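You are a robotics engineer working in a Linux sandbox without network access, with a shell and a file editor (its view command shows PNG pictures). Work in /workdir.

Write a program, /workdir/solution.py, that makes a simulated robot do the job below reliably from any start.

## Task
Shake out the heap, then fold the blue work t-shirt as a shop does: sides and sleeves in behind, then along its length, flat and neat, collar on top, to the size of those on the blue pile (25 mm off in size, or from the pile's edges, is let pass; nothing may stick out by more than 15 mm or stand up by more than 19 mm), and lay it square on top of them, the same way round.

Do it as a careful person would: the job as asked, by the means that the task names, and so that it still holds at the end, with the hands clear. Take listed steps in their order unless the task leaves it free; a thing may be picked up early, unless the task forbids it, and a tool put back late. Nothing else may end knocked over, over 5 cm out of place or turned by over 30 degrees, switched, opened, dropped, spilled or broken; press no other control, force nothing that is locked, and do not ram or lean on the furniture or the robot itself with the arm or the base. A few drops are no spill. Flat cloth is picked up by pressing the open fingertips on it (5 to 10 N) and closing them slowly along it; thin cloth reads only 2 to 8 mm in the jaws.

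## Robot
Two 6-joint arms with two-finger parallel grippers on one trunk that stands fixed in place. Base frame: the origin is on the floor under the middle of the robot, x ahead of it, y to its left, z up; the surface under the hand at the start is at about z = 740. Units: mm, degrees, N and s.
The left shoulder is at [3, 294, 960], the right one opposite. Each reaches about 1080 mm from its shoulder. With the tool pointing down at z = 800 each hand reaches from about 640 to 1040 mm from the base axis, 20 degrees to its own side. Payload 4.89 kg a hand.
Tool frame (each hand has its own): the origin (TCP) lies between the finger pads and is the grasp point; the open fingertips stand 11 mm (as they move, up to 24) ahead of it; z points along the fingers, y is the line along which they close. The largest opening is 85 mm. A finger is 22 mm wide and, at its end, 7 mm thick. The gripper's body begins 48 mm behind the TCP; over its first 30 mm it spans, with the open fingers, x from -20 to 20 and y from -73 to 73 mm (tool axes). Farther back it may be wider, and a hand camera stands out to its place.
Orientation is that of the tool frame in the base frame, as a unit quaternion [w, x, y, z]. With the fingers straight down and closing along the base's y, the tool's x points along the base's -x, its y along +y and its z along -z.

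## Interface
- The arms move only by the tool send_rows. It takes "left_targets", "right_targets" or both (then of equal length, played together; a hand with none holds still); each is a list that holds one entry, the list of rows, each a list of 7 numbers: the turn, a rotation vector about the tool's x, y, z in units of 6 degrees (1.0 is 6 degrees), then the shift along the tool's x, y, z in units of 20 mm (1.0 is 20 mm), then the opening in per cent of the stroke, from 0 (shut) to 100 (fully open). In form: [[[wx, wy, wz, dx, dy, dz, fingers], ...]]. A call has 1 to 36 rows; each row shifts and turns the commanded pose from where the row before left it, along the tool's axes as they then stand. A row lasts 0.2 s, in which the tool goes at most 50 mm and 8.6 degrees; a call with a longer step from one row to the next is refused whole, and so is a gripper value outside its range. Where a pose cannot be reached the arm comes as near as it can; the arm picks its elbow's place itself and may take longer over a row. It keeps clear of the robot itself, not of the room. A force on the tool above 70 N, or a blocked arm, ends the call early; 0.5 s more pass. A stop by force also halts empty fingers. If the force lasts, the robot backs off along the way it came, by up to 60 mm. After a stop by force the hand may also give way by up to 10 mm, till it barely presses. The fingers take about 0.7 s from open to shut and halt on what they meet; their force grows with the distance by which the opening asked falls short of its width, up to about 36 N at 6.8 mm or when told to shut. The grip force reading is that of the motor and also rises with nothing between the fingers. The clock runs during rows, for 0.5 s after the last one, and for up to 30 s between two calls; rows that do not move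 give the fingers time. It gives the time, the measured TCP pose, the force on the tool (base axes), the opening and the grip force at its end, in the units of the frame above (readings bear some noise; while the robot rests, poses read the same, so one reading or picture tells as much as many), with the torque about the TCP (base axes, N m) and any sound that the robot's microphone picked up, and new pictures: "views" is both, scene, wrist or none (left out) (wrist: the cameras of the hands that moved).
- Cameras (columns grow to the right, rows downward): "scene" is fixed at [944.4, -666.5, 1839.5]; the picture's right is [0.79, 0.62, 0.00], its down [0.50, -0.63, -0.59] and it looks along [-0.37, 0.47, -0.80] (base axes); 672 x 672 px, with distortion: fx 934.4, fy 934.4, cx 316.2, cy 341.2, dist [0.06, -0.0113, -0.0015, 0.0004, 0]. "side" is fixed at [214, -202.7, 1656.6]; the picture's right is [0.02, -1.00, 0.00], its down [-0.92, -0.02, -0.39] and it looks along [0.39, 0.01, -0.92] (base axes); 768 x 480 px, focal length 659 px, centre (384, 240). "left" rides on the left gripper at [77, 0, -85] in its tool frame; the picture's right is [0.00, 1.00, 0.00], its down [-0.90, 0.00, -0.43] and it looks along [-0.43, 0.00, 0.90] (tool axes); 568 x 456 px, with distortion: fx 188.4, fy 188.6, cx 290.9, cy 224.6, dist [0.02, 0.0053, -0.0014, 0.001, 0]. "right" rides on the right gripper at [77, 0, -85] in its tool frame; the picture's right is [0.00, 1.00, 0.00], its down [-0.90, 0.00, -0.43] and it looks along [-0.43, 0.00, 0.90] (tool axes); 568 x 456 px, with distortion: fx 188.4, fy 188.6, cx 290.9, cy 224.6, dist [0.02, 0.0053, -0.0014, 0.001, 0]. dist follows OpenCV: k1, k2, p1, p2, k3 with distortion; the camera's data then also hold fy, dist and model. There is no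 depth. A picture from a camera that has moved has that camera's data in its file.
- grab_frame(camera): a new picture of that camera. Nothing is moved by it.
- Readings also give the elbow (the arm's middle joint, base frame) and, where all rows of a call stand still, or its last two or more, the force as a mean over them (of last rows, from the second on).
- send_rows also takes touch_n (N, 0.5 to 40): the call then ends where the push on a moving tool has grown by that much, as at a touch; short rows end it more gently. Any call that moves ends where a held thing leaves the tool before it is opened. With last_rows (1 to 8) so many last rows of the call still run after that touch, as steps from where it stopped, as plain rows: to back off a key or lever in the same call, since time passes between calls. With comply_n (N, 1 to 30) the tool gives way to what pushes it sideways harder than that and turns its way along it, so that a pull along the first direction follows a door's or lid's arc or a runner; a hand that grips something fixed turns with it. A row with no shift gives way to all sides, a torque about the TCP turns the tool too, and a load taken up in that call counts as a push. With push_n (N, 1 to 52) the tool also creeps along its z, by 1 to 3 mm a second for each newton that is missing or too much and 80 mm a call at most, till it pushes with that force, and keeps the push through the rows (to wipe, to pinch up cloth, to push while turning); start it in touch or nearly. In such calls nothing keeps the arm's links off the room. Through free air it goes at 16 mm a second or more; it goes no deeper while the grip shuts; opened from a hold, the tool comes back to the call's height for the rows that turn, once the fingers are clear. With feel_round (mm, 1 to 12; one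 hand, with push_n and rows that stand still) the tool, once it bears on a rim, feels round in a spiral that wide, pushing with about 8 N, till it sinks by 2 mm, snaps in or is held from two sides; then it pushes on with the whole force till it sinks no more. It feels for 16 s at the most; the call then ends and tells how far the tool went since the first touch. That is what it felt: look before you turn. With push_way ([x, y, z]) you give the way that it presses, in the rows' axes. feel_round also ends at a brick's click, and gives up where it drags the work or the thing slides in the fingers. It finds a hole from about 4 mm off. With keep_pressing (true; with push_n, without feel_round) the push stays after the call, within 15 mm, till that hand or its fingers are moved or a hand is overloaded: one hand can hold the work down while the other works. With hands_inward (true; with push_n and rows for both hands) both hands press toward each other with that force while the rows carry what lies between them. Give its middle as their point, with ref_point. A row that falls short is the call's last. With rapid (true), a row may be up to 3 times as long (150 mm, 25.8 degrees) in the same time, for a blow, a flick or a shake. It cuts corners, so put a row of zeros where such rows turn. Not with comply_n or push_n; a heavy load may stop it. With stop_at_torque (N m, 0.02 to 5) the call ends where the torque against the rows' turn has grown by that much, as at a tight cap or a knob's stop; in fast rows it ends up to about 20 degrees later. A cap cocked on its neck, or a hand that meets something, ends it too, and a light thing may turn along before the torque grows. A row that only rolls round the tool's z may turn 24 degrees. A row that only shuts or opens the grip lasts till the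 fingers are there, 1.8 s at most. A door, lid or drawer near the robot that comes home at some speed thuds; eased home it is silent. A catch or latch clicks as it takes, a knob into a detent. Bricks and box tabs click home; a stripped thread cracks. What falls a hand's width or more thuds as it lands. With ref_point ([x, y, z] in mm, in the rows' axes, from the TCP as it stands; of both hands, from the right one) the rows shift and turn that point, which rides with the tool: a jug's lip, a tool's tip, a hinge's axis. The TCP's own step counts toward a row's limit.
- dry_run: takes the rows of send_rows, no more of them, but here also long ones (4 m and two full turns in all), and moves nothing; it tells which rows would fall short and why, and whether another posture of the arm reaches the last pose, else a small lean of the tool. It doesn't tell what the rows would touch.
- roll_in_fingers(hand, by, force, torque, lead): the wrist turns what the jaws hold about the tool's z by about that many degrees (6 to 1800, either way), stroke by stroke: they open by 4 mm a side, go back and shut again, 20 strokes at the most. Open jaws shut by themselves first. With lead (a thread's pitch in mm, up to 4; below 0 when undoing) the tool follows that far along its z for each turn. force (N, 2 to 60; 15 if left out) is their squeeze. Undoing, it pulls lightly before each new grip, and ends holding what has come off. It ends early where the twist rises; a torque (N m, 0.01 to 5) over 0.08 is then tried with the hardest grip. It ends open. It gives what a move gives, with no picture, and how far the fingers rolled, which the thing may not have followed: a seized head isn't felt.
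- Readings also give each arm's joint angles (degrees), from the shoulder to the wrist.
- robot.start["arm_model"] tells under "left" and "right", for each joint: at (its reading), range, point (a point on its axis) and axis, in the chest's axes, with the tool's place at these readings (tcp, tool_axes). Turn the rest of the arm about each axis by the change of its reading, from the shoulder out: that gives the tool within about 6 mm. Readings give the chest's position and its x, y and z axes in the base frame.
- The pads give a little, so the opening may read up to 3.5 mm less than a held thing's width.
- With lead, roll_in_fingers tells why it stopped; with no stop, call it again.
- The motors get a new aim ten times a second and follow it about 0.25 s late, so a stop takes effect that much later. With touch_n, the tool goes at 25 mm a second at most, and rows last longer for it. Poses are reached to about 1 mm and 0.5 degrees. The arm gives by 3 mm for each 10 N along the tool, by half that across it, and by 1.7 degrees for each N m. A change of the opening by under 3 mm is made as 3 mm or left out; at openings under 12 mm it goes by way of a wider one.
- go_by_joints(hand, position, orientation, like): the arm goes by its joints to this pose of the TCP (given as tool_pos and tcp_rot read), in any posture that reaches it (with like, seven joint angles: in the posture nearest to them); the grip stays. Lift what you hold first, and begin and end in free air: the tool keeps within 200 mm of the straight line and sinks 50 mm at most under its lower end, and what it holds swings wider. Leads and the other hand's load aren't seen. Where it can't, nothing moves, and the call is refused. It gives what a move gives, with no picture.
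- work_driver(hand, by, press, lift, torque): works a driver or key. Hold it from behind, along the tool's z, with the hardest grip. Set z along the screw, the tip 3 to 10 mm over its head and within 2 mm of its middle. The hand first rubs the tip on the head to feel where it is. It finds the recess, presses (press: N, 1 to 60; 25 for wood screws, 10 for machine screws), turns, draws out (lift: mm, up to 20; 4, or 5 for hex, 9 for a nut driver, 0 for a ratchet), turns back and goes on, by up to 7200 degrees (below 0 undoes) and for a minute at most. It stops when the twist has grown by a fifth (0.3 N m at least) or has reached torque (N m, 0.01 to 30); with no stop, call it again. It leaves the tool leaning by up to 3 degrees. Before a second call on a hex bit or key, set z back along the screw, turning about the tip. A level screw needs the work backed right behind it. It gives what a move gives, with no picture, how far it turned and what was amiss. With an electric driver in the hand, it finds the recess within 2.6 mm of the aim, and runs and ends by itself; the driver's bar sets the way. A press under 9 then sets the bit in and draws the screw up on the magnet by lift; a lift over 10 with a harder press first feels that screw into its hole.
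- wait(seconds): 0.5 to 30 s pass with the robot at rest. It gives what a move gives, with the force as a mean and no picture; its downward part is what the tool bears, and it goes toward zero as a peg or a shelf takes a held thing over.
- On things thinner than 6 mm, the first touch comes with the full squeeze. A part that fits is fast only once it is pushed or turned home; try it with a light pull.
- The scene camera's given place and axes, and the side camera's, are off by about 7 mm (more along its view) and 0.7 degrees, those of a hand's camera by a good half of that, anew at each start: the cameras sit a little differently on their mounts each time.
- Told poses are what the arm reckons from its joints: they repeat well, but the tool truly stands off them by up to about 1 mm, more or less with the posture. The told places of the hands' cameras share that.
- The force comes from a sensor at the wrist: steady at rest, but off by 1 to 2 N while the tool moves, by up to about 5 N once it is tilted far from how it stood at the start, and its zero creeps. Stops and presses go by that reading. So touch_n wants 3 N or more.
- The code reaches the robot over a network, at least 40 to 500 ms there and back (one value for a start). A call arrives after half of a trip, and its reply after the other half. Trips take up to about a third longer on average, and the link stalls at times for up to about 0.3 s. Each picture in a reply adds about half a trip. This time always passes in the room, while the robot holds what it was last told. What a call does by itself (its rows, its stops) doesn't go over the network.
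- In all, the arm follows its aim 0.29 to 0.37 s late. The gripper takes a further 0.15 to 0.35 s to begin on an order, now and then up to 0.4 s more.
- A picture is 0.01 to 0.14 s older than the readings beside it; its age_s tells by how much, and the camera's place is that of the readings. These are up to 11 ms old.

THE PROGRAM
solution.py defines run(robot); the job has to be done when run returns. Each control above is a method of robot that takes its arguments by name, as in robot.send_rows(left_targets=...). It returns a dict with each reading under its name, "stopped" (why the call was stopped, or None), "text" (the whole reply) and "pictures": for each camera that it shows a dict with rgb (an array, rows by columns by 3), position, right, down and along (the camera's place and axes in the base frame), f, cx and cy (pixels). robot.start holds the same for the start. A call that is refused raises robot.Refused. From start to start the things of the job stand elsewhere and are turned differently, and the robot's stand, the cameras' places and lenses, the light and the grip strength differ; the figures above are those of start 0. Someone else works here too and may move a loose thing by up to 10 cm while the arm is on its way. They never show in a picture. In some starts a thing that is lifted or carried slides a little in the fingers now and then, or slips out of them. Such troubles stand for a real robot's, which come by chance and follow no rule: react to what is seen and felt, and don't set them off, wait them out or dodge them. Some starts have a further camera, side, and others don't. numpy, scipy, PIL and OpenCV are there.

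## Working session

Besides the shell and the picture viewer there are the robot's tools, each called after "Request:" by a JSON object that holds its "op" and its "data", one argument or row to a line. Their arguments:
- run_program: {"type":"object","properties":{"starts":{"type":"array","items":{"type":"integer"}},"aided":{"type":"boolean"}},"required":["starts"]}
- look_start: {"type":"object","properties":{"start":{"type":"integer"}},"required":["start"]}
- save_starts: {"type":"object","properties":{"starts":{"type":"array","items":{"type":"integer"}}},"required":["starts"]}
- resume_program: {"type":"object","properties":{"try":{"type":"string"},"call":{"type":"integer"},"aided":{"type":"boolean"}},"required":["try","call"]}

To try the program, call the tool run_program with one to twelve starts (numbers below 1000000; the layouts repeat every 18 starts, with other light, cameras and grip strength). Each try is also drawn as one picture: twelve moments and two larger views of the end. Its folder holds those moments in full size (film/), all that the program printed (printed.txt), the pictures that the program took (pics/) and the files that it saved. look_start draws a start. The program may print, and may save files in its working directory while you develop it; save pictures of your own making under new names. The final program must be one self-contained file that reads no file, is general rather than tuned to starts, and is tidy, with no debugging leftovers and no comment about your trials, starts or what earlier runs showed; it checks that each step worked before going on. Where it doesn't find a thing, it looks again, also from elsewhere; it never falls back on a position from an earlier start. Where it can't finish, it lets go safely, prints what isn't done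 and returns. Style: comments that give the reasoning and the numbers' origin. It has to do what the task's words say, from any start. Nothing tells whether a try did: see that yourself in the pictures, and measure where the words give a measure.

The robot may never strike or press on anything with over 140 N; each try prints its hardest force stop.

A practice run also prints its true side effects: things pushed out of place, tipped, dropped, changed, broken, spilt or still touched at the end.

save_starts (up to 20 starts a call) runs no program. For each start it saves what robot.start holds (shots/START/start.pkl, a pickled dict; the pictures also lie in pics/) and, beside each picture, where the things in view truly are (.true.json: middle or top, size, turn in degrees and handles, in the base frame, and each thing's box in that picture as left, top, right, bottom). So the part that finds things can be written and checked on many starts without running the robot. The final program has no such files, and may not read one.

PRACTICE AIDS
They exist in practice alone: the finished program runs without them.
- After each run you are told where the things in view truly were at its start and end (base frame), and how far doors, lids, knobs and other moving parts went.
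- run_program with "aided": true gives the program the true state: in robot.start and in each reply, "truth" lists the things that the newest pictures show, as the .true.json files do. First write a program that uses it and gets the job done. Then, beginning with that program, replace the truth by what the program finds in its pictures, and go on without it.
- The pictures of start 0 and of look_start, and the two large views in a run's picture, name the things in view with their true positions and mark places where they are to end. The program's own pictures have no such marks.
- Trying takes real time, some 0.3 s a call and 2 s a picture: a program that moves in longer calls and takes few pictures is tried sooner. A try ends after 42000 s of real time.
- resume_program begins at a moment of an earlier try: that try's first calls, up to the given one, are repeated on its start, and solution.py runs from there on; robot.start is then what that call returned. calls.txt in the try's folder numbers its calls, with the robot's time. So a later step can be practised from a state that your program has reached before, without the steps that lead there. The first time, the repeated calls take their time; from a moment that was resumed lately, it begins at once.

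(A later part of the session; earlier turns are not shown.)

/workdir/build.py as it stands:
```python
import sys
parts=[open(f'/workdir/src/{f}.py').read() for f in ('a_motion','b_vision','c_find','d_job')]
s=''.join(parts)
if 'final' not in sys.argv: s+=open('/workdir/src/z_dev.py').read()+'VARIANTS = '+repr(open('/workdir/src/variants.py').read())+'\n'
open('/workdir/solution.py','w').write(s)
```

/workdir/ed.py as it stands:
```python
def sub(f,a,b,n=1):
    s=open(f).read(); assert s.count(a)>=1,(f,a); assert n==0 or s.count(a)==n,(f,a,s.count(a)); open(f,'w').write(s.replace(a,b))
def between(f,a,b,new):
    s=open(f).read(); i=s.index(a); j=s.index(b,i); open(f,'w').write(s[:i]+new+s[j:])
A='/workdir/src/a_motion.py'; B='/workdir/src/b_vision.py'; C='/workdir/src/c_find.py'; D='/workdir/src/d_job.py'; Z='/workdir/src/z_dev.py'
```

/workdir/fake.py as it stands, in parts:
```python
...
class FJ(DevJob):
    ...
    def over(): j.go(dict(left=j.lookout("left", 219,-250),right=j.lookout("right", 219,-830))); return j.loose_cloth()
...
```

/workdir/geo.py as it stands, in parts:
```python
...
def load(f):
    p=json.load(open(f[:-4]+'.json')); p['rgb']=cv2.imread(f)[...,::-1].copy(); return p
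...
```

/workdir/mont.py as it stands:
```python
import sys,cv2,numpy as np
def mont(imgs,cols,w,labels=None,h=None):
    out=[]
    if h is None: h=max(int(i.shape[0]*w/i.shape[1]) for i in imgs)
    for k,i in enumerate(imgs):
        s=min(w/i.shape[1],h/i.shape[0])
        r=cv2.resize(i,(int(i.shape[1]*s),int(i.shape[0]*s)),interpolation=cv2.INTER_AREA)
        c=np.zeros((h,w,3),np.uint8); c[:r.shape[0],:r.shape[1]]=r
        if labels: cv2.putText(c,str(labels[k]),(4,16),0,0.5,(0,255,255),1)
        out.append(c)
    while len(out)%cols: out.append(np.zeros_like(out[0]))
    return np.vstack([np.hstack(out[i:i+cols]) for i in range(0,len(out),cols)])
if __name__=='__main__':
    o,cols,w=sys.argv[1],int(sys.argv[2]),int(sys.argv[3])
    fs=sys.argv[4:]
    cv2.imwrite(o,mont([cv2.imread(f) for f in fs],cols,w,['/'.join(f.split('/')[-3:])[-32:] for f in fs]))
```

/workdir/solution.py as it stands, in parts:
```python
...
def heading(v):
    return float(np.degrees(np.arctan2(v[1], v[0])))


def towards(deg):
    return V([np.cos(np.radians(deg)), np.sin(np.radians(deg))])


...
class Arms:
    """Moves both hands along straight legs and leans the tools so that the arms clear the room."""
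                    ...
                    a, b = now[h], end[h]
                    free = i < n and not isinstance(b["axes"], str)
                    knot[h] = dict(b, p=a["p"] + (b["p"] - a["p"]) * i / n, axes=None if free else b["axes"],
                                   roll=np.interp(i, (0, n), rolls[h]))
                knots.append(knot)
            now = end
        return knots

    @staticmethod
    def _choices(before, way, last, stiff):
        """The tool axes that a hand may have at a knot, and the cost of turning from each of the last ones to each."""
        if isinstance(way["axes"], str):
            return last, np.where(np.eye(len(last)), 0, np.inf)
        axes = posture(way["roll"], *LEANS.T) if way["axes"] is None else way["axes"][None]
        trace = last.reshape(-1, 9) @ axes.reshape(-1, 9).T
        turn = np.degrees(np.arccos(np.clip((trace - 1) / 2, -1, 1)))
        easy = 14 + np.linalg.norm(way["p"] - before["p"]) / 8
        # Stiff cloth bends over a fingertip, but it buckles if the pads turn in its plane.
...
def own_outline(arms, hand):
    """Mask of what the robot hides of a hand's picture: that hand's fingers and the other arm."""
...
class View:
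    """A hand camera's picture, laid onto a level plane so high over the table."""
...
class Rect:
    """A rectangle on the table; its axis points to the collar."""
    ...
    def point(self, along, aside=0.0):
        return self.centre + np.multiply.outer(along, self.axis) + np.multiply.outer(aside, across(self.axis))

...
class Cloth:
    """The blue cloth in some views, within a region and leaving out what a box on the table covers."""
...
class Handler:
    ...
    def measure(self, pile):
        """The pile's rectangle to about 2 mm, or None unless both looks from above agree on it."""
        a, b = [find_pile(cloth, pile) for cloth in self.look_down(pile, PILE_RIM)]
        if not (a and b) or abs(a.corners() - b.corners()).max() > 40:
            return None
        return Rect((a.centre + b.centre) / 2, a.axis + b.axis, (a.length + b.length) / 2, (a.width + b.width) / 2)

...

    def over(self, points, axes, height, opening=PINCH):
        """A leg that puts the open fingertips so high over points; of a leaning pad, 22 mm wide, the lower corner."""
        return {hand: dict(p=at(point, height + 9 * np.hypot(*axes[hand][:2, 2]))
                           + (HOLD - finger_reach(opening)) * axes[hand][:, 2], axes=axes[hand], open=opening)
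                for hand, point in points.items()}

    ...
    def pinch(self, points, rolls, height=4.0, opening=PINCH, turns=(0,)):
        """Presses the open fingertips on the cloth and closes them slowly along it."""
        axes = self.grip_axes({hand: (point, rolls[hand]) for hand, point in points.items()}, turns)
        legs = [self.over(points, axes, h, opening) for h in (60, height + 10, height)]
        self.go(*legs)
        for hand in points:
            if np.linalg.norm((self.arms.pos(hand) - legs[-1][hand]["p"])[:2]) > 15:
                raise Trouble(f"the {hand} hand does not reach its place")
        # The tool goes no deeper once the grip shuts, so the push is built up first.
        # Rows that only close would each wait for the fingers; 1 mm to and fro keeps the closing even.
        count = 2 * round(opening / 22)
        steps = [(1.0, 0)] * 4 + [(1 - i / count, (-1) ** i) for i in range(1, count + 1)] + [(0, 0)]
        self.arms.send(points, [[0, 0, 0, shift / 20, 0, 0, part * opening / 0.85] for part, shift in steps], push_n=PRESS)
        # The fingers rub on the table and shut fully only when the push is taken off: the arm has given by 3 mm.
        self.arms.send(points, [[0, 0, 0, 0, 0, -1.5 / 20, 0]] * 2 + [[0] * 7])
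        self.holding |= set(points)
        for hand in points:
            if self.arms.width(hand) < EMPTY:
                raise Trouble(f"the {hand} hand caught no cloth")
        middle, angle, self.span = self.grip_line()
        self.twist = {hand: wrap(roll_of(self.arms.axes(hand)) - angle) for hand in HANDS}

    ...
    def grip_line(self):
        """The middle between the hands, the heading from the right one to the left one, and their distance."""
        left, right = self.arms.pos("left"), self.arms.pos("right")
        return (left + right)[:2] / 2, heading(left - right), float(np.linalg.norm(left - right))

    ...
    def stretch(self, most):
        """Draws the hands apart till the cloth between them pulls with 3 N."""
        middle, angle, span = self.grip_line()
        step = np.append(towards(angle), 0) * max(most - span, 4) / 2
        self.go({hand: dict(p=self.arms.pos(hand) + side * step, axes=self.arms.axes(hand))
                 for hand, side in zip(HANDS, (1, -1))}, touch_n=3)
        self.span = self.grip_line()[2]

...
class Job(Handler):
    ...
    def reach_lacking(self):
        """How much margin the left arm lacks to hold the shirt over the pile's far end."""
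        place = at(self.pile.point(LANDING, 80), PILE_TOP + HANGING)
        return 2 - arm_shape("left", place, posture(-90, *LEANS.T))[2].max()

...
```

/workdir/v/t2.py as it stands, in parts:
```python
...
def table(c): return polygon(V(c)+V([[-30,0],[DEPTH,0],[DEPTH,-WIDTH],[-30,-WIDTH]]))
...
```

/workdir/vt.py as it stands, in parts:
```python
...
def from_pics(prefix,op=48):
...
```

Request:
{"op": "run_program", "data": {
  "starts": [180,181,182,183,185,186,187,188,189,192,194,195]
}}

```text
start 180: the program ran to its end; ended at 248 s after 61 calls; force stops 0; side effects: none; picture: runs/049_start180/film.png
truly, at the start (base frame, mm): blue work t-shirt middle [522.0, -169.0, 780.0], its own corners (two of the hem, then the upper outer ends) [[414.0, -121.0, 742.0], [540.0, -155.0, 741.0], [390.0, -234.0, 741.0], [477.0, -79.0, 741.0]], the middle of its top edge [639.0, -238.0, 745.0], 13% lying open; folded blue work t-shirt middle [537.0, -450.0, 769.0], turned -95.0 degrees; folded blue work t-shirt middle [541.0, -464.0, 749.0], turned -98.0 degrees
truly, at the end (base frame, mm): blue work t-shirt middle [518.0, -455.0, 793.0], its own corners (two of the hem, then the upper outer ends) [[663.0, -423.0, 788.0], [654.0, -533.0, 794.0], [600.0, -448.0, 792.0], [592.0, -513.0, 795.0]], the middle of its top edge [696.0, -463.0, 781.0], 28% lying open
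The shirt lies folded on the pile.

start 181: the program ran to its end; ended at 689 s after 182 calls; force stops 0; side effects: none; picture: runs/049_start181/film.png
truly, at the start (base frame, mm): blue work t-shirt middle [704.0, 53.0, 780.0], its own corners (two of the hem, then the upper outer ends) [[587.0, 36.0, 742.0], [711.0, 74.0, 742.0], [628.0, -72.0, 741.0], [617.0, 105.0, 741.0]], the middle of its top edge [840.0, 58.0, 745.0], 13% lying open; folded blue work t-shirt middle [619.0, -309.0, 769.0], turned -92.0 degrees; folded blue work t-shirt middle [625.0, -320.0, 749.0], turned -94.0 degrees
truly, at the end (base frame, mm): blue work t-shirt middle [589.0, -313.0, 793.0], its own corners (two of the hem, then the upper outer ends) [[738.0, -264.0, 788.0], [731.0, -401.0, 790.0], [679.0, -290.0, 785.0], [671.0, -363.0, 796.0]], the middle of its top edge [769.0, -293.0, 781.0], 28% lying open
Folding it anew: it is not of the pile's size.
The shirt lies folded on the pile.

start 182: the program ran to its end; ended at 245 s after 60 calls; force stops 0; side effects: none; picture: runs/049_start182/film.png
truly, at the start (base frame, mm): blue work t-shirt middle [492.0, 78.0, 780.0], its own corners (two of the hem, then the upper outer ends) [[373.0, 85.0, 742.0], [503.0, 97.0, 742.0], [391.0, -29.0, 741.0], [418.0, 146.0, 741.0]], the middle of its top edge [625.0, 54.0, 745.0], 13% lying open; folded blue work t-shirt middle [409.0, -303.0, 769.0], turned -94.0 degrees; folded blue work t-shirt middle [414.0, -316.0, 749.0], turned -96.0 degrees
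truly, at the end (base frame, mm): blue work t-shirt middle [403.0, -302.0, 793.0], its own corners (two of the hem, then the upper outer ends) [[538.0, -246.0, 789.0], [518.0, -374.0, 785.0], [487.0, -319.0, 790.0], [504.0, -344.0, 796.0]], the middle of its top edge [595.0, -303.0, 781.0], 29% lying open
The shirt lies folded on the pile.

start 183: the program ran to its end; ended at 259 s after 61 calls; force stops 0; side effects: none; picture: runs/049_start183/film.png
truly, at the start (base frame, mm): blue work t-shirt middle [557.0, 41.0, 780.0], its own corners (two of the hem, then the upper outer ends) [[440.0, 61.0, 742.0], [570.0, 59.0, 742.0], [445.0, -54.0, 741.0], [490.0, 117.0, 741.0]], the middle of its top edge [687.0, 3.0, 745.0], 13% lying open; folded blue work t-shirt middle [555.0, -354.0, 769.0], turned -89.0 degrees; folded blue work t-shirt middle [561.0, -361.0, 749.0], turned -92.0 degrees
truly, at the end (base frame, mm): blue work t-shirt middle [541.0, -352.0, 793.0], its own corners (two of the hem, then the upper outer ends) [[696.0, -306.0, 784.0], [686.0, -421.0, 789.0], [626.0, -393.0, 791.0], [625.0, -395.0, 808.0]], the middle of its top edge [721.0, -329.0, 781.0], 28% lying open
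The shirt lies folded on the pile.

start 185: the program ran to its end; ended at 208 s after 52 calls; force stops 0; side effects: none; picture: runs/049_start185/film.png
truly, at the start (base frame, mm): blue work t-shirt middle [532.0, -194.0, 780.0], its own corners (two of the hem, then the upper outer ends) [[413.0, -200.0, 742.0], [541.0, -174.0, 741.0], [444.0, -312.0, 741.0], [450.0, -134.0, 741.0]], the middle of its top edge [667.0, -202.0, 745.0], 13% lying open; folded blue work t-shirt middle [530.0, -496.0, 769.0], turned -88.0 degrees; folded blue work t-shirt middle [536.0, -502.0, 749.0], turned -91.0 degrees
truly, at the end (base frame, mm): blue work t-shirt middle [520.0, -499.0, 793.0], its own corners (two of the hem, then the upper outer ends) [[631.0, -452.0, 789.0], [641.0, -563.0, 785.0], [604.0, -511.0, 791.0], [626.0, -527.0, 798.0]], the middle of its top edge [712.0, -494.0, 781.0], 29% lying open
The shirt lies folded on the pile.

start 186: the program ran to its end; ended at 242 s after 61 calls; force stops 0; side effects: none; picture: runs/049_start186/film.png
truly, at the start (base frame, mm): blue work t-shirt middle [679.0, 20.0, 780.0], its own corners (two of the hem, then the upper outer ends) [[562.0, 46.0, 742.0], [692.0, 37.0, 741.0], [562.0, -70.0, 741.0], [616.0, 99.0, 741.0]], the middle of its top edge [806.0, -24.0, 745.0], 13% lying open; folded blue work t-shirt middle [629.0, -303.0, 769.0], turned -95.0 degrees; folded blue work t-shirt middle [633.0, -317.0, 749.0], turned -98.0 degrees
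truly, at the end (base frame, mm): blue work t-shirt middle [612.0, -306.0, 793.0], its own corners (two of the hem, then the upper outer ends) [[740.0, -276.0, 796.0], [724.0, -370.0, 786.0], [709.0, -343.0, 794.0], [700.0, -354.0, 810.0]], the middle of its top edge [796.0, -317.0, 781.0], 28% lying open
The shirt lies folded on the pile.

start 187: the program ran to its end; ended at 357 s after 76 calls; force stops 0; side effects: none; picture: runs/049_start187/film.png
truly, at the start (base frame, mm): blue work t-shirt middle [612.0, -193.0, 780.0], its own corners (two of the hem, then the upper outer ends) [[494.0, -180.0, 742.0], [624.0, -175.0, 742.0], [506.0, -295.0, 741.0], [541.0, -121.0, 741.0]], the middle of its top edge [745.0, -223.0, 745.0], 13% lying open; folded blue work t-shirt middle [541.0, -549.0, 769.0], turned -102.0 degrees; folded blue work t-shirt middle [542.0, -555.0, 749.0], turned -105.0 degrees
truly, at the end (base frame, mm): blue work t-shirt middle [500.0, -560.0, 793.0], its own corners (two of the hem, then the upper outer ends) [[628.0, -532.0, 797.0], [649.0, -618.0, 786.0], [614.0, -547.0, 790.0], [579.0, -607.0, 799.0]], the middle of its top edge [672.0, -550.0, 781.0], 28% lying open
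The shirt lies folded on the pile.

start 188: the program ran to its end; ended at 210 s after 51 calls; force stops 0; side effects: none; picture: runs/049_start188/film.png
truly, at the start (base frame, mm): blue work t-shirt middle [689.0, 22.0, 780.0], its own corners (two of the hem, then the upper outer ends) [[584.0, 78.0, 742.0], [707.0, 35.0, 742.0], [553.0, -34.0, 741.0], [650.0, 115.0, 741.0]], the middle of its top edge [801.0, -55.0, 745.0], 13% lying open; folded blue work t-shirt middle [590.0, -349.0, 769.0], turned -77.0 degrees; folded blue work t-shirt middle [594.0, -350.0, 749.0], turned -80.0 degrees
truly, at the end (base frame, mm): blue work t-shirt middle [578.0, -352.0, 793.0], its own corners (two of the hem, then the upper outer ends) [[703.0, -278.0, 788.0], [726.0, -356.0, 789.0], [660.0, -310.0, 792.0], [676.0, -392.0, 796.0]], the middle of its top edge [752.0, -298.0, 781.0], 27% lying open
The shirt lies folded on the pile.

start 189: the program ran to its end; ended at 727 s after 173 calls; force stops 0; side effects: none; picture: runs/049_start189/film.png
truly, at the start (base frame, mm): blue work t-shirt middle [551.0, -105.0, 780.0], its own corners (two of the hem, then the upper outer ends) [[436.0, -74.0, 742.0], [565.0, -88.0, 741.0], [430.0, -190.0, 741.0], [491.0, -23.0, 741.0]], the middle of its top edge [677.0, -154.0, 745.0], 13% lying open; folded blue work t-shirt middle [523.0, -349.0, 769.0], turned -87.0 degrees; folded blue work t-shirt middle [528.0, -354.0, 749.0], turned -89.0 degrees
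truly, at the end (base frame, mm): blue work t-shirt middle [510.0, -348.0, 793.0], its own corners (two of the hem, then the upper outer ends) [[669.0, -258.0, 781.0], [646.0, -408.0, 785.0], [595.0, -348.0, 784.0], [602.0, -401.0, 805.0]], the middle of its top edge [687.0, -300.0, 781.0], 27% lying open
Folding it anew: it hangs over the pile's edge.
The shirt lies folded on the pile.

start 192: the program ran to its end; ended at 244 s after 61 calls; force stops 0; side effects: none; picture: runs/049_start192/film.png
truly, at the start (base frame, mm): blue work t-shirt middle [471.0, -233.0, 780.0], its own corners (two of the hem, then the upper outer ends) [[359.0, -273.0, 742.0], [474.0, -211.0, 742.0], [420.0, -371.0, 741.0], [376.0, -199.0, 741.0]], the middle of its top edge [603.0, -203.0, 745.0], 13% lying open; folded blue work t-shirt middle [446.0, -572.0, 769.0], turned -87.0 degrees; folded blue work t-shirt middle [451.0, -578.0, 749.0], turned -90.0 degrees
truly, at the end (base frame, mm): blue work t-shirt middle [431.0, -585.0, 794.0], its own corners (two of the hem, then the upper outer ends) [[550.0, -528.0, 783.0], [555.0, -648.0, 788.0], [522.0, -599.0, 785.0], [521.0, -640.0, 805.0]], the middle of its top edge [616.0, -575.0, 781.0], 28% lying open
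The shirt lies folded on the pile.

start 194: the program ran to its end; ended at 210 s after 52 calls; force stops 0; side effects: none; picture: runs/049_start194/film.png
truly, at the start (base frame, mm): blue work t-shirt middle [515.0, 39.0, 780.0], its own corners (two of the hem, then the upper outer ends) [[396.0, 34.0, 742.0], [524.0, 59.0, 742.0], [426.0, -78.0, 741.0], [434.0, 99.0, 741.0]], the middle of its top edge [650.0, 29.0, 745.0], 13% lying open; folded blue work t-shirt middle [468.0, -309.0, 769.0], turned -96.0 degrees; folded blue work t-shirt middle [472.0, -323.0, 749.0], turned -99.0 degrees
truly, at the end (base frame, mm): blue work t-shirt middle [456.0, -304.0, 793.0], its own corners (two of the hem, then the upper outer ends) [[612.0, -246.0, 784.0], [587.0, -361.0, 792.0], [548.0, -329.0, 790.0], [549.0, -346.0, 804.0]], the middle of its top edge [635.0, -306.0, 781.0], 29% lying open
The shirt lies folded on the pile.

start 195: the program ran to its end; ended at 251 s after 61 calls; force stops 0; side effects: none; picture: runs/049_start195/film.png
truly, at the start (base frame, mm): blue work t-shirt middle [564.0, -80.0, 780.0], its own corners (two of the hem, then the upper outer ends) [[453.0, -38.0, 742.0], [580.0, -65.0, 742.0], [435.0, -152.0, 741.0], [513.0, 7.0, 741.0]], the middle of its top edge [684.0, -143.0, 745.0], 13% lying open; folded blue work t-shirt middle [516.0, -371.0, 769.0], turned -98.0 degrees; folded blue work t-shirt middle [519.0, -383.0, 749.0], turned -100.0 degrees
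truly, at the end (base frame, mm): blue work t-shirt middle [503.0, -377.0, 792.0], its own corners (two of the hem, then the upper outer ends) [[637.0, -353.0, 796.0], [637.0, -455.0, 790.0], [582.0, -390.0, 784.0], [576.0, -446.0, 795.0]], the middle of its top edge [683.0, -393.0, 781.0], 27% lying open
The shirt lies folded on the pile.
```

```bash
cd /workdir; rm -rf src_049; cp -r src src_049; C=5 W=360 python v/fin.py 049; python v/outl.py 049
```

```text
180.084 along [-188.  173.] aside [-156.  140.] width 296 bulge [4, 5] print [-88.  -4.] peak 36.0 pile off [-2.  0.] -0.5
181.072 along [-188.  179.] aside [-160.  149.] width 309 bulge [5, 4] print [-86.  -4.] peak None pile off [-1. -0.] 0.8
181.224 along [-200.  168.] aside [-151.  150.] width 301 bulge [8, 7] print [-103.    3.] peak 42.0 pile off [-1. -0.] 0.8
182.083 along [-181.  199.] aside [-142.  146.] width 288 bulge [4, 5] print [-63.   3.] peak 39.0 pile off [0. 1.] 0.5
183.084 along [-184.  178.] aside [-137.  151.] width 289 bulge [5, 5] print [-84.  12.] peak 42.0 pile off [-1.  1.] 0.3
185.071 along [-180.  192.] aside [-142.  139.] width 280 bulge [6, 5] print [-62.  -5.] peak 47.0 pile off [-0. -2.] -0.4
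186.083 along [-184.  179.] aside [-147.  143.] width 290 bulge [4, 5] print [-73.  -1.] peak 37.0 pile off [-2. -0.] -0.3
187.027 along [-174.  174.] aside [-146.  142.] width 288 bulge [10, 10] print [-77.  -3.] peak None pile off [-30.  -8.] 12.7
187.034 along [-176.  173.] aside [-146.  142.] width 288 bulge [11, 12] print [-79.  -6.] peak None pile off [-30.  -8.] 12.7
187.041 along [-176.  173.] aside [-146.  142.] width 288 bulge [11, 11] print [-79.  -6.] peak None pile off [-30.  -8.] 12.7
187.100 along [-183.  179.] aside [-152.  148.] width 300 bulge [12, 12] print [-81.  -5.] peak 37.0 pile off [-30.  -8.] 12.7
188.070 along [-185.  183.] aside [-139.  143.] width 282 bulge [4, 4] print [-81.   4.] peak 45.0 pile off [-1. -1.] -0.4
189.083 along [-182.  196.] aside [-165.  139.] width 304 bulge [14, 14] print [-92.   3.] peak None pile off [-1. -3.] -0.6
189.215 along [-188.  185.] aside [-142.  162.] width 304 bulge [7, 8] print [-85.  22.] peak 46.0 pile off [-1. -3.] -0.6
192.085 along [-184.  184.] aside [-152.  133.] width 285 bulge [3, 4] print [-70.  -8.] peak 43.0 pile off [-1. -2.] -0.2
194.072 along [-188.  183.] aside [-138.  164.] width 301 bulge [6, 5] print [-81.   4.] peak 38.0 pile off [-1. -0.] 0.6
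195.084 along [-180.  180.] aside [-153.  134.] width 287 bulge [7, 7] print [-77.  -2.] peak 41.0 pile off [-0. -1.] -0.2
fit L, W, near, far, right, left, length, width, width near fold, print
pile   [ 344.5  274.8 -180.   177.  -145.   141.   358.   286.   273.   -78.4]
packet [ 347.   273.9 -183.8  181.2 -148.1  145.5  365.   293.6  259.6  -80. ]
sd     [6.9 6.5 6.1 8.  7.8 8.2 9.  8.6 2.6 9.7]
```

View /workdir/v/e.png

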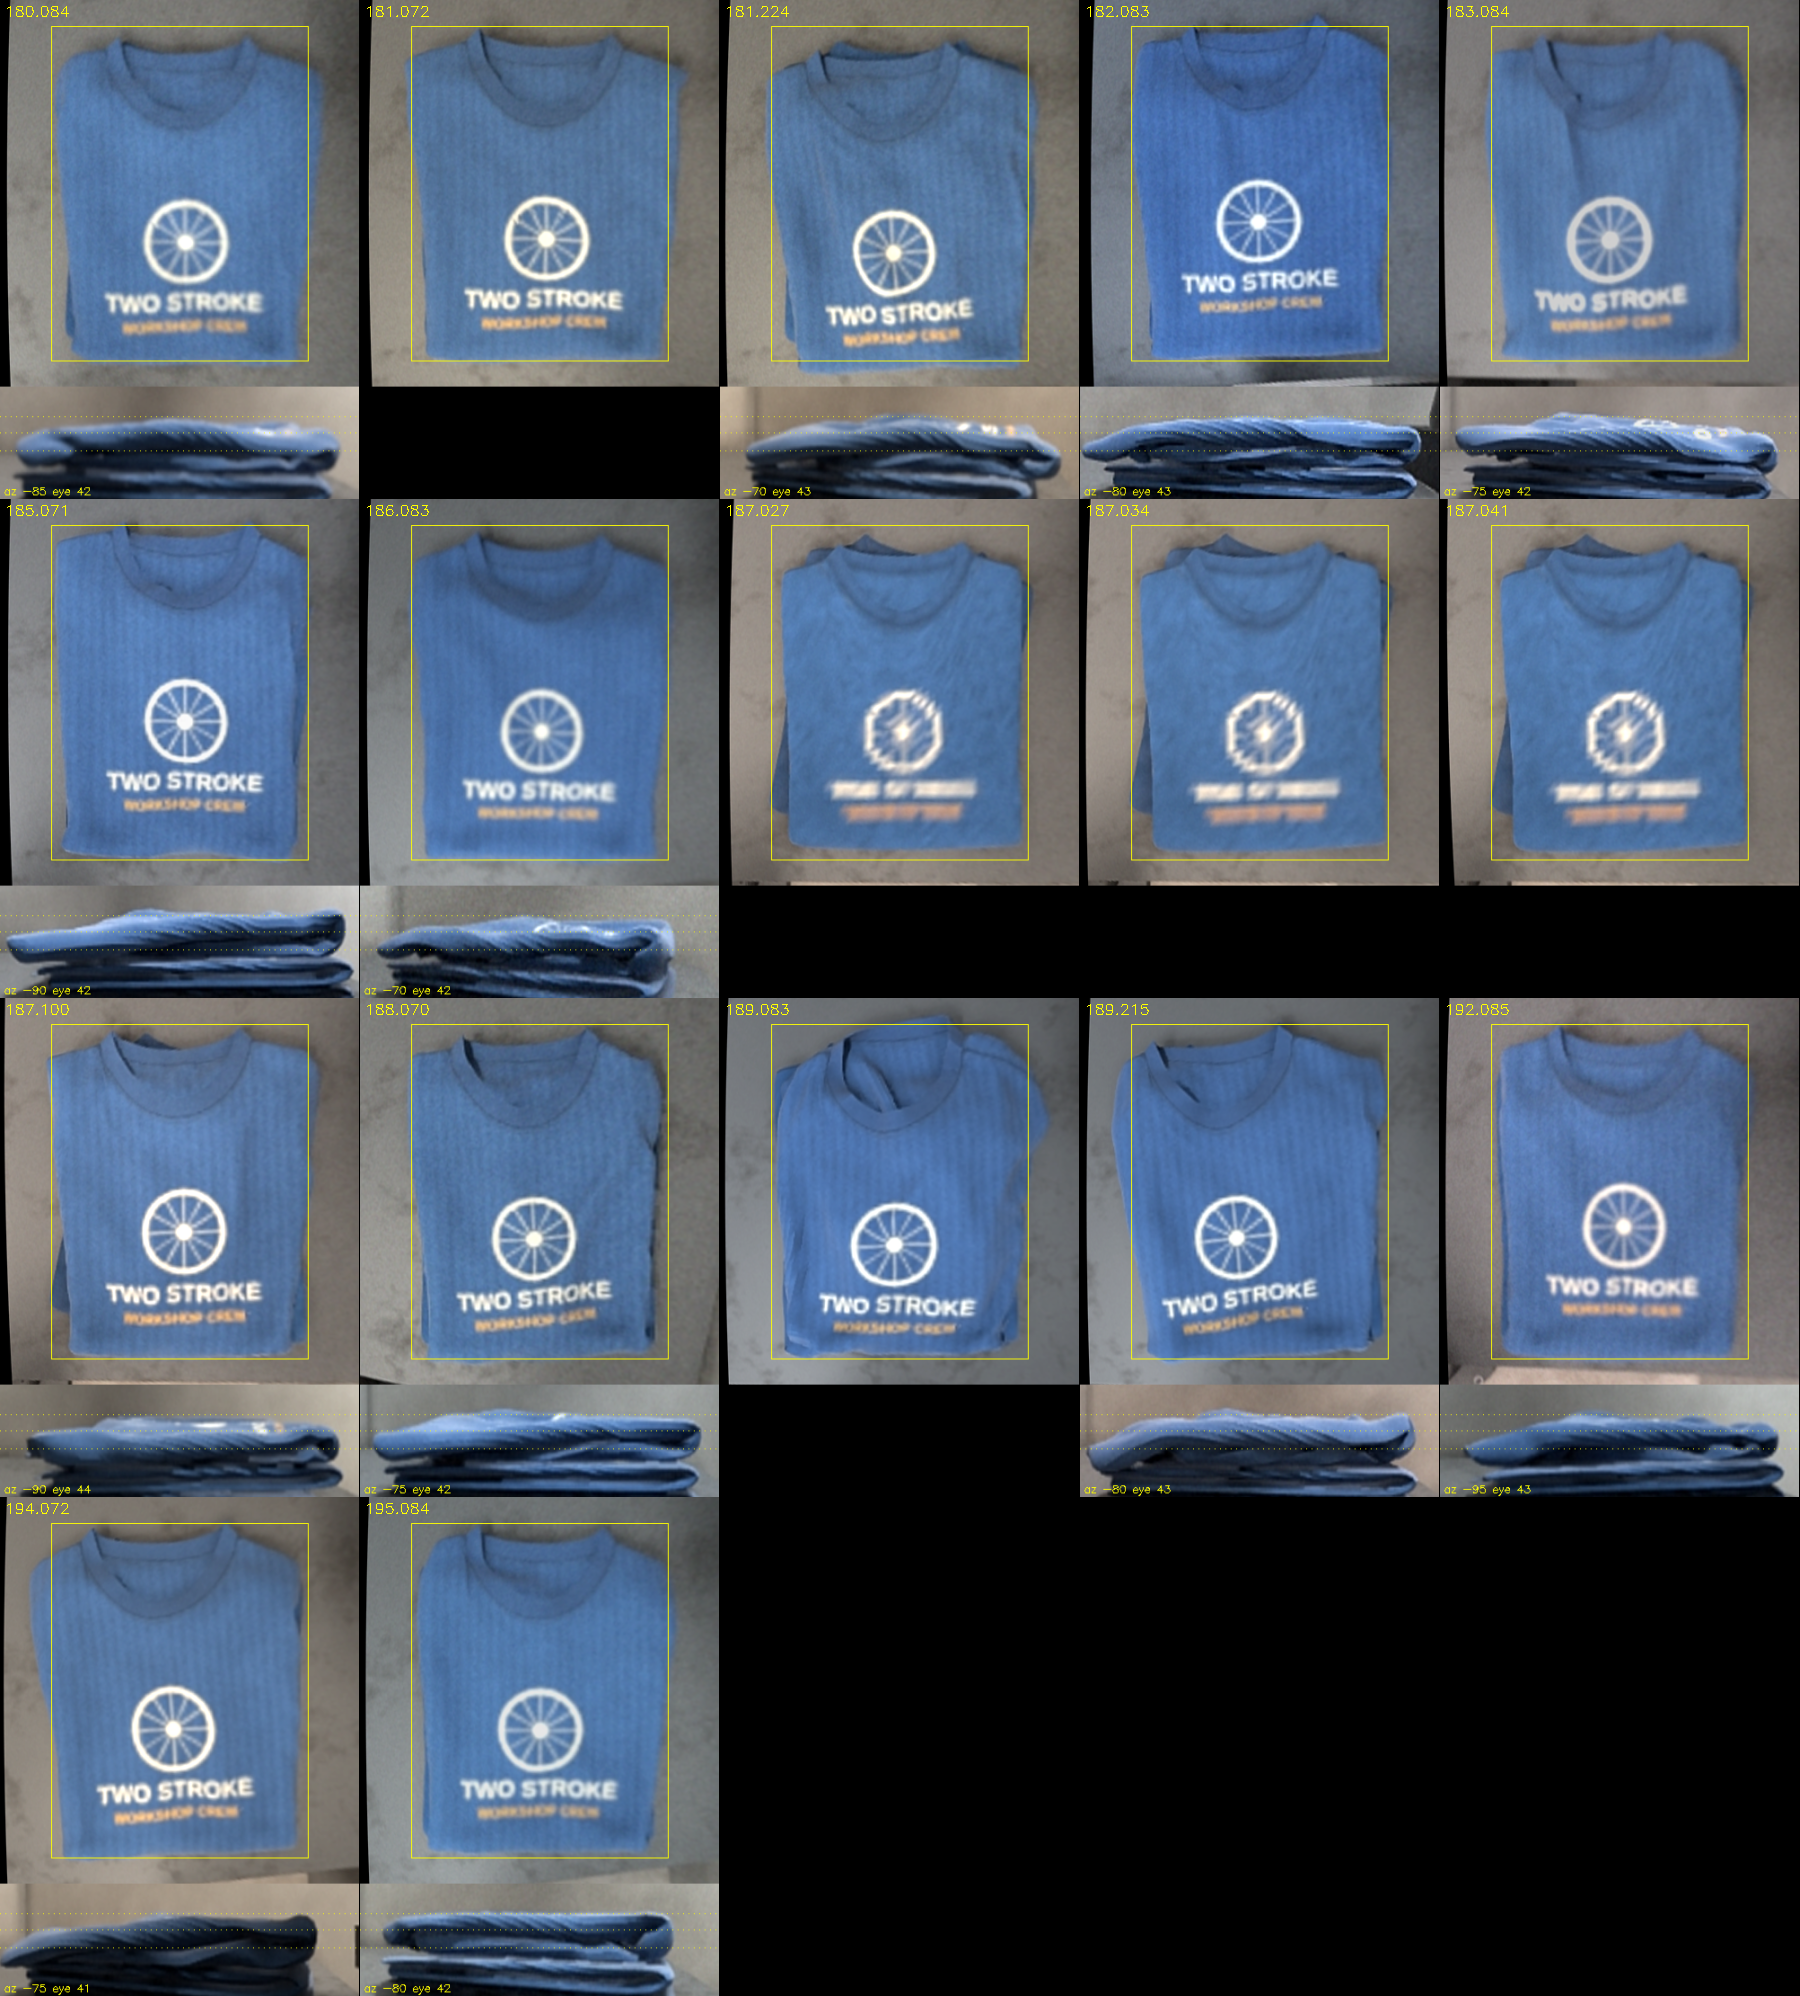

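View /workdir/v/a.png

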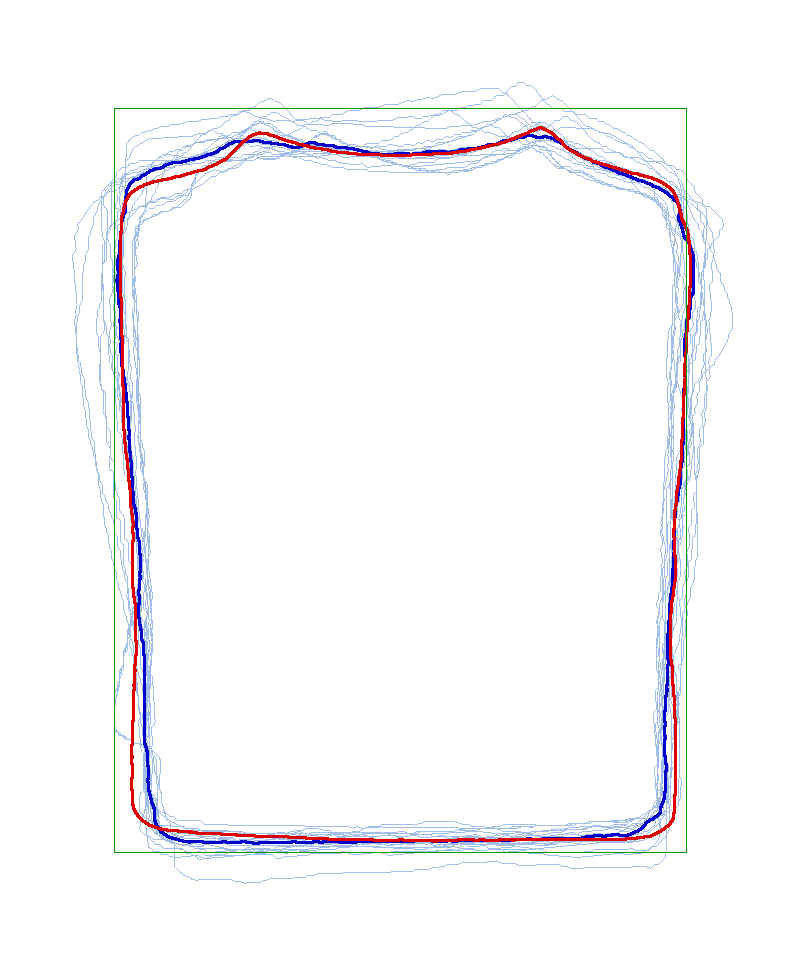

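```bash
cd /workdir; cat > v/nud.py <<'E'
import sys,os; sys.path.insert(0,'/workdir')
import vt, solution as S, numpy as np, glob, json
from v.t2 import PIL,TAB,table
V=np.array
for name in sys.argv[1:]:
    d='runs/'+name; p=PIL[7]; j=S.Job.__new__(S.Job); j.pile=S.Rect(V(p[:2])-7*S.towards(p[2]+90),S.towards(p[2]+90),340,272)
    J=[(os.path.basename(f)[:-5].split('_'),json.load(open(f))) for f in sorted(glob.glob(d+'/pics/*.json'))]
    J=[(n[0],n[1],x) for n,x in J if n[1] in S.HANDS]
    for a,b in zip(J,J[1:]):
        if a[1]==b[1]=='right' and abs(a[2]['position'][2]-b[2]['position'][2])<8 and a[2]['position'][2]>1150 and V(a[2]['right'])@V(b[2]['right'])<-.99 and int(a[0])<60:
            def ld(pile,h):
                for k in (a,b):
                    A=vt.from_pics(f'{name}/pics/{k[0]}',85); yield S.Cloth([S.View(A.last['pictures']['right'],S.own_outline(A,'right'),h)],table(TAB[7]))
            j.look_down=ld; j.pile=j.measure(j.pile); print(name,a[0],(j.pile.point(7)-p[:2]).round(),round(S.heading(j.pile.axis),1),round(j.pile.length),round(j.pile.width),'lacking',round(j.reach_lacking()))
E
python v/nud.py 043_start151 048_start169 049_start187; tail -22 runs/049_start187/calls.txt | tr '\n' ';'; python - <<'E'
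import ast,re,collections
s=open('solution.py').read(); t=ast.parse(s); words=collections.Counter(re.findall(r'\w+',re.sub(r'#.*','',s)))
names={n.name for n in ast.walk(t) if isinstance(n,(ast.FunctionDef,ast.ClassDef))}|{n.id for n in ast.walk(t) if isinstance(n,ast.Name)}|{n.attr for n in ast.walk(t) if isinstance(n,ast.Attribute) and isinstance(n.ctx,ast.Store)}
print('\nonce:',[n for n in names if words[n]==1 and n not in dir(__builtins__)])
for f in ast.walk(t):
    if isinstance(f,ast.FunctionDef):
        st={n.id for n in ast.walk(f) if isinstance(n,ast.Name) and isinstance(n.ctx,ast.Store)}|{a.arg for a in f.args.args+f.args.kwonlyargs}; ld={n.id for n in ast.walk(f) if isinstance(n,ast.Name) and isinstance(n.ctx,ast.Load)}
        if st-ld-{'_'}: print(f.name,st-ld-{'_'})
print(len(s.splitlines()),max(map(len,s.splitlines())))
E
grep -n "self.robot\|open(\|truth" solution.py; grep -niE "#.*(trial|start|run |earlier|tried)" solution.py
```

```text
043_start151 003 [-1. -2.] -12.3 345 276 lacking 132
043_start151 011 [-20.  -3.] -4.8 346 278 lacking 61
043_start151 018 [-41.  -8.] 4.1 346 278 lacking -19
048_start169 003 [ 0. -1.] -12.0 335 267 lacking 130
048_start169 011 [-16.  -3.] -4.5 336 272 lacking 64
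048_start169 018 [-40. -10.] 5.0 336 271 lacking -20
049_start187 004 [-0. -0.] -11.8 345 276 lacking 127
049_start187 011 [-19.  -3.] -4.1 345 276 lacking 57
049_start187 019 [-30.  -8.] 0.7 349 281 lacking 18
049_start187 027 [-30.  -7.] 0.8 349 281 lacking 17
049_start187 034 [-29.  -8.] 2.2 353 281 lacking 9
049_start187 041 [-30.  -8.] 2.0 353 282 lacking 10
55 244.1 s send_rows;56 248.6 s send_rows;57 254.2 s send_rows;58 257.0 s send_rows;59 260.7 s send_rows;60 262.4 s send_rows;61 271.8 s send_rows;62 273.6 s send_rows;63 281.6 s send_rows;64 285.7 s send_rows;65 290.0 s send_rows;66 295.1 s send_rows;67 297.9 s send_rows;68 301.3 s send_rows;69 303.0 s send_rows;70 314.9 s send_rows;71 327.8 s send_rows;72 333.4 s send_rows;73 337.5 s send_rows;74 343.8 s send_rows;75 351.3 s send_rows;76 356.7 s send_rows;
once: ['run']
over {'self'}
pinch {'middle'}
stretch {'middle'}
1211 128
155:        self.robot, self.last = robot, robot.start
337:            self.last = self.robot.send_rows(**call)
338:        except self.robot.Refused as refusal:
684:        self.robot, self.arms = robot, Arms(robot)
508:            # An earlier look stands in for what is hidden now.
```

```bash
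cd /workdir; python - <<'E'
from ed import *
sub(D,"self.robot, self.arms = robot, Arms(robot)","self.arms = Arms(robot)")
sub(D,"        middle, angle, self.span = self.grip_line()\n","        _, angle, self.span = self.grip_line()\n")
sub(D,'''3 N."""
        middle, angle, span = self.grip_line()''','''3 N."""
        _, angle, span = self.grip_line()''')
sub(D,"    def over(self, points,","    @staticmethod\n    def over(points,")
E
python build.py; python fake.py 10 4 7 2>&1 | grep -v NEAR | cut -c1-150 | head; python build.py final; diff solution.py runs/049_start180/solution.py; tail -12 solution.py
```

```text
4 clock 220.0 flat [  30. -350.] -10
nudged -29.370327277078104
7 clock 222.6 flat [  45. -350.] -10
684c684
<         self.arms = Arms(robot)
---
>         self.robot, self.arms = robot, Arms(robot)
772,773c772
<     @staticmethod
<     def over(points, axes, height, opening=PINCH):
---
>     def over(self, points, axes, height, opening=PINCH):
815c814
<         _, angle, self.span = self.grip_line()
---
>         middle, angle, self.span = self.grip_line()
846c845
<         _, angle, span = self.grip_line()
---
>         middle, angle, span = self.grip_line()
                failures += 1
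        return undone


def run(robot):
    job = Job(robot)
    undone = job.work()
    try:
        job.let_go()
    except Trouble as trouble:
        undone.append(f"the hands may not be clear ({trouble})")
    print(f"Not done: {'; '.join(undone)}." if undone else "The shirt lies folded on the pile.")
```

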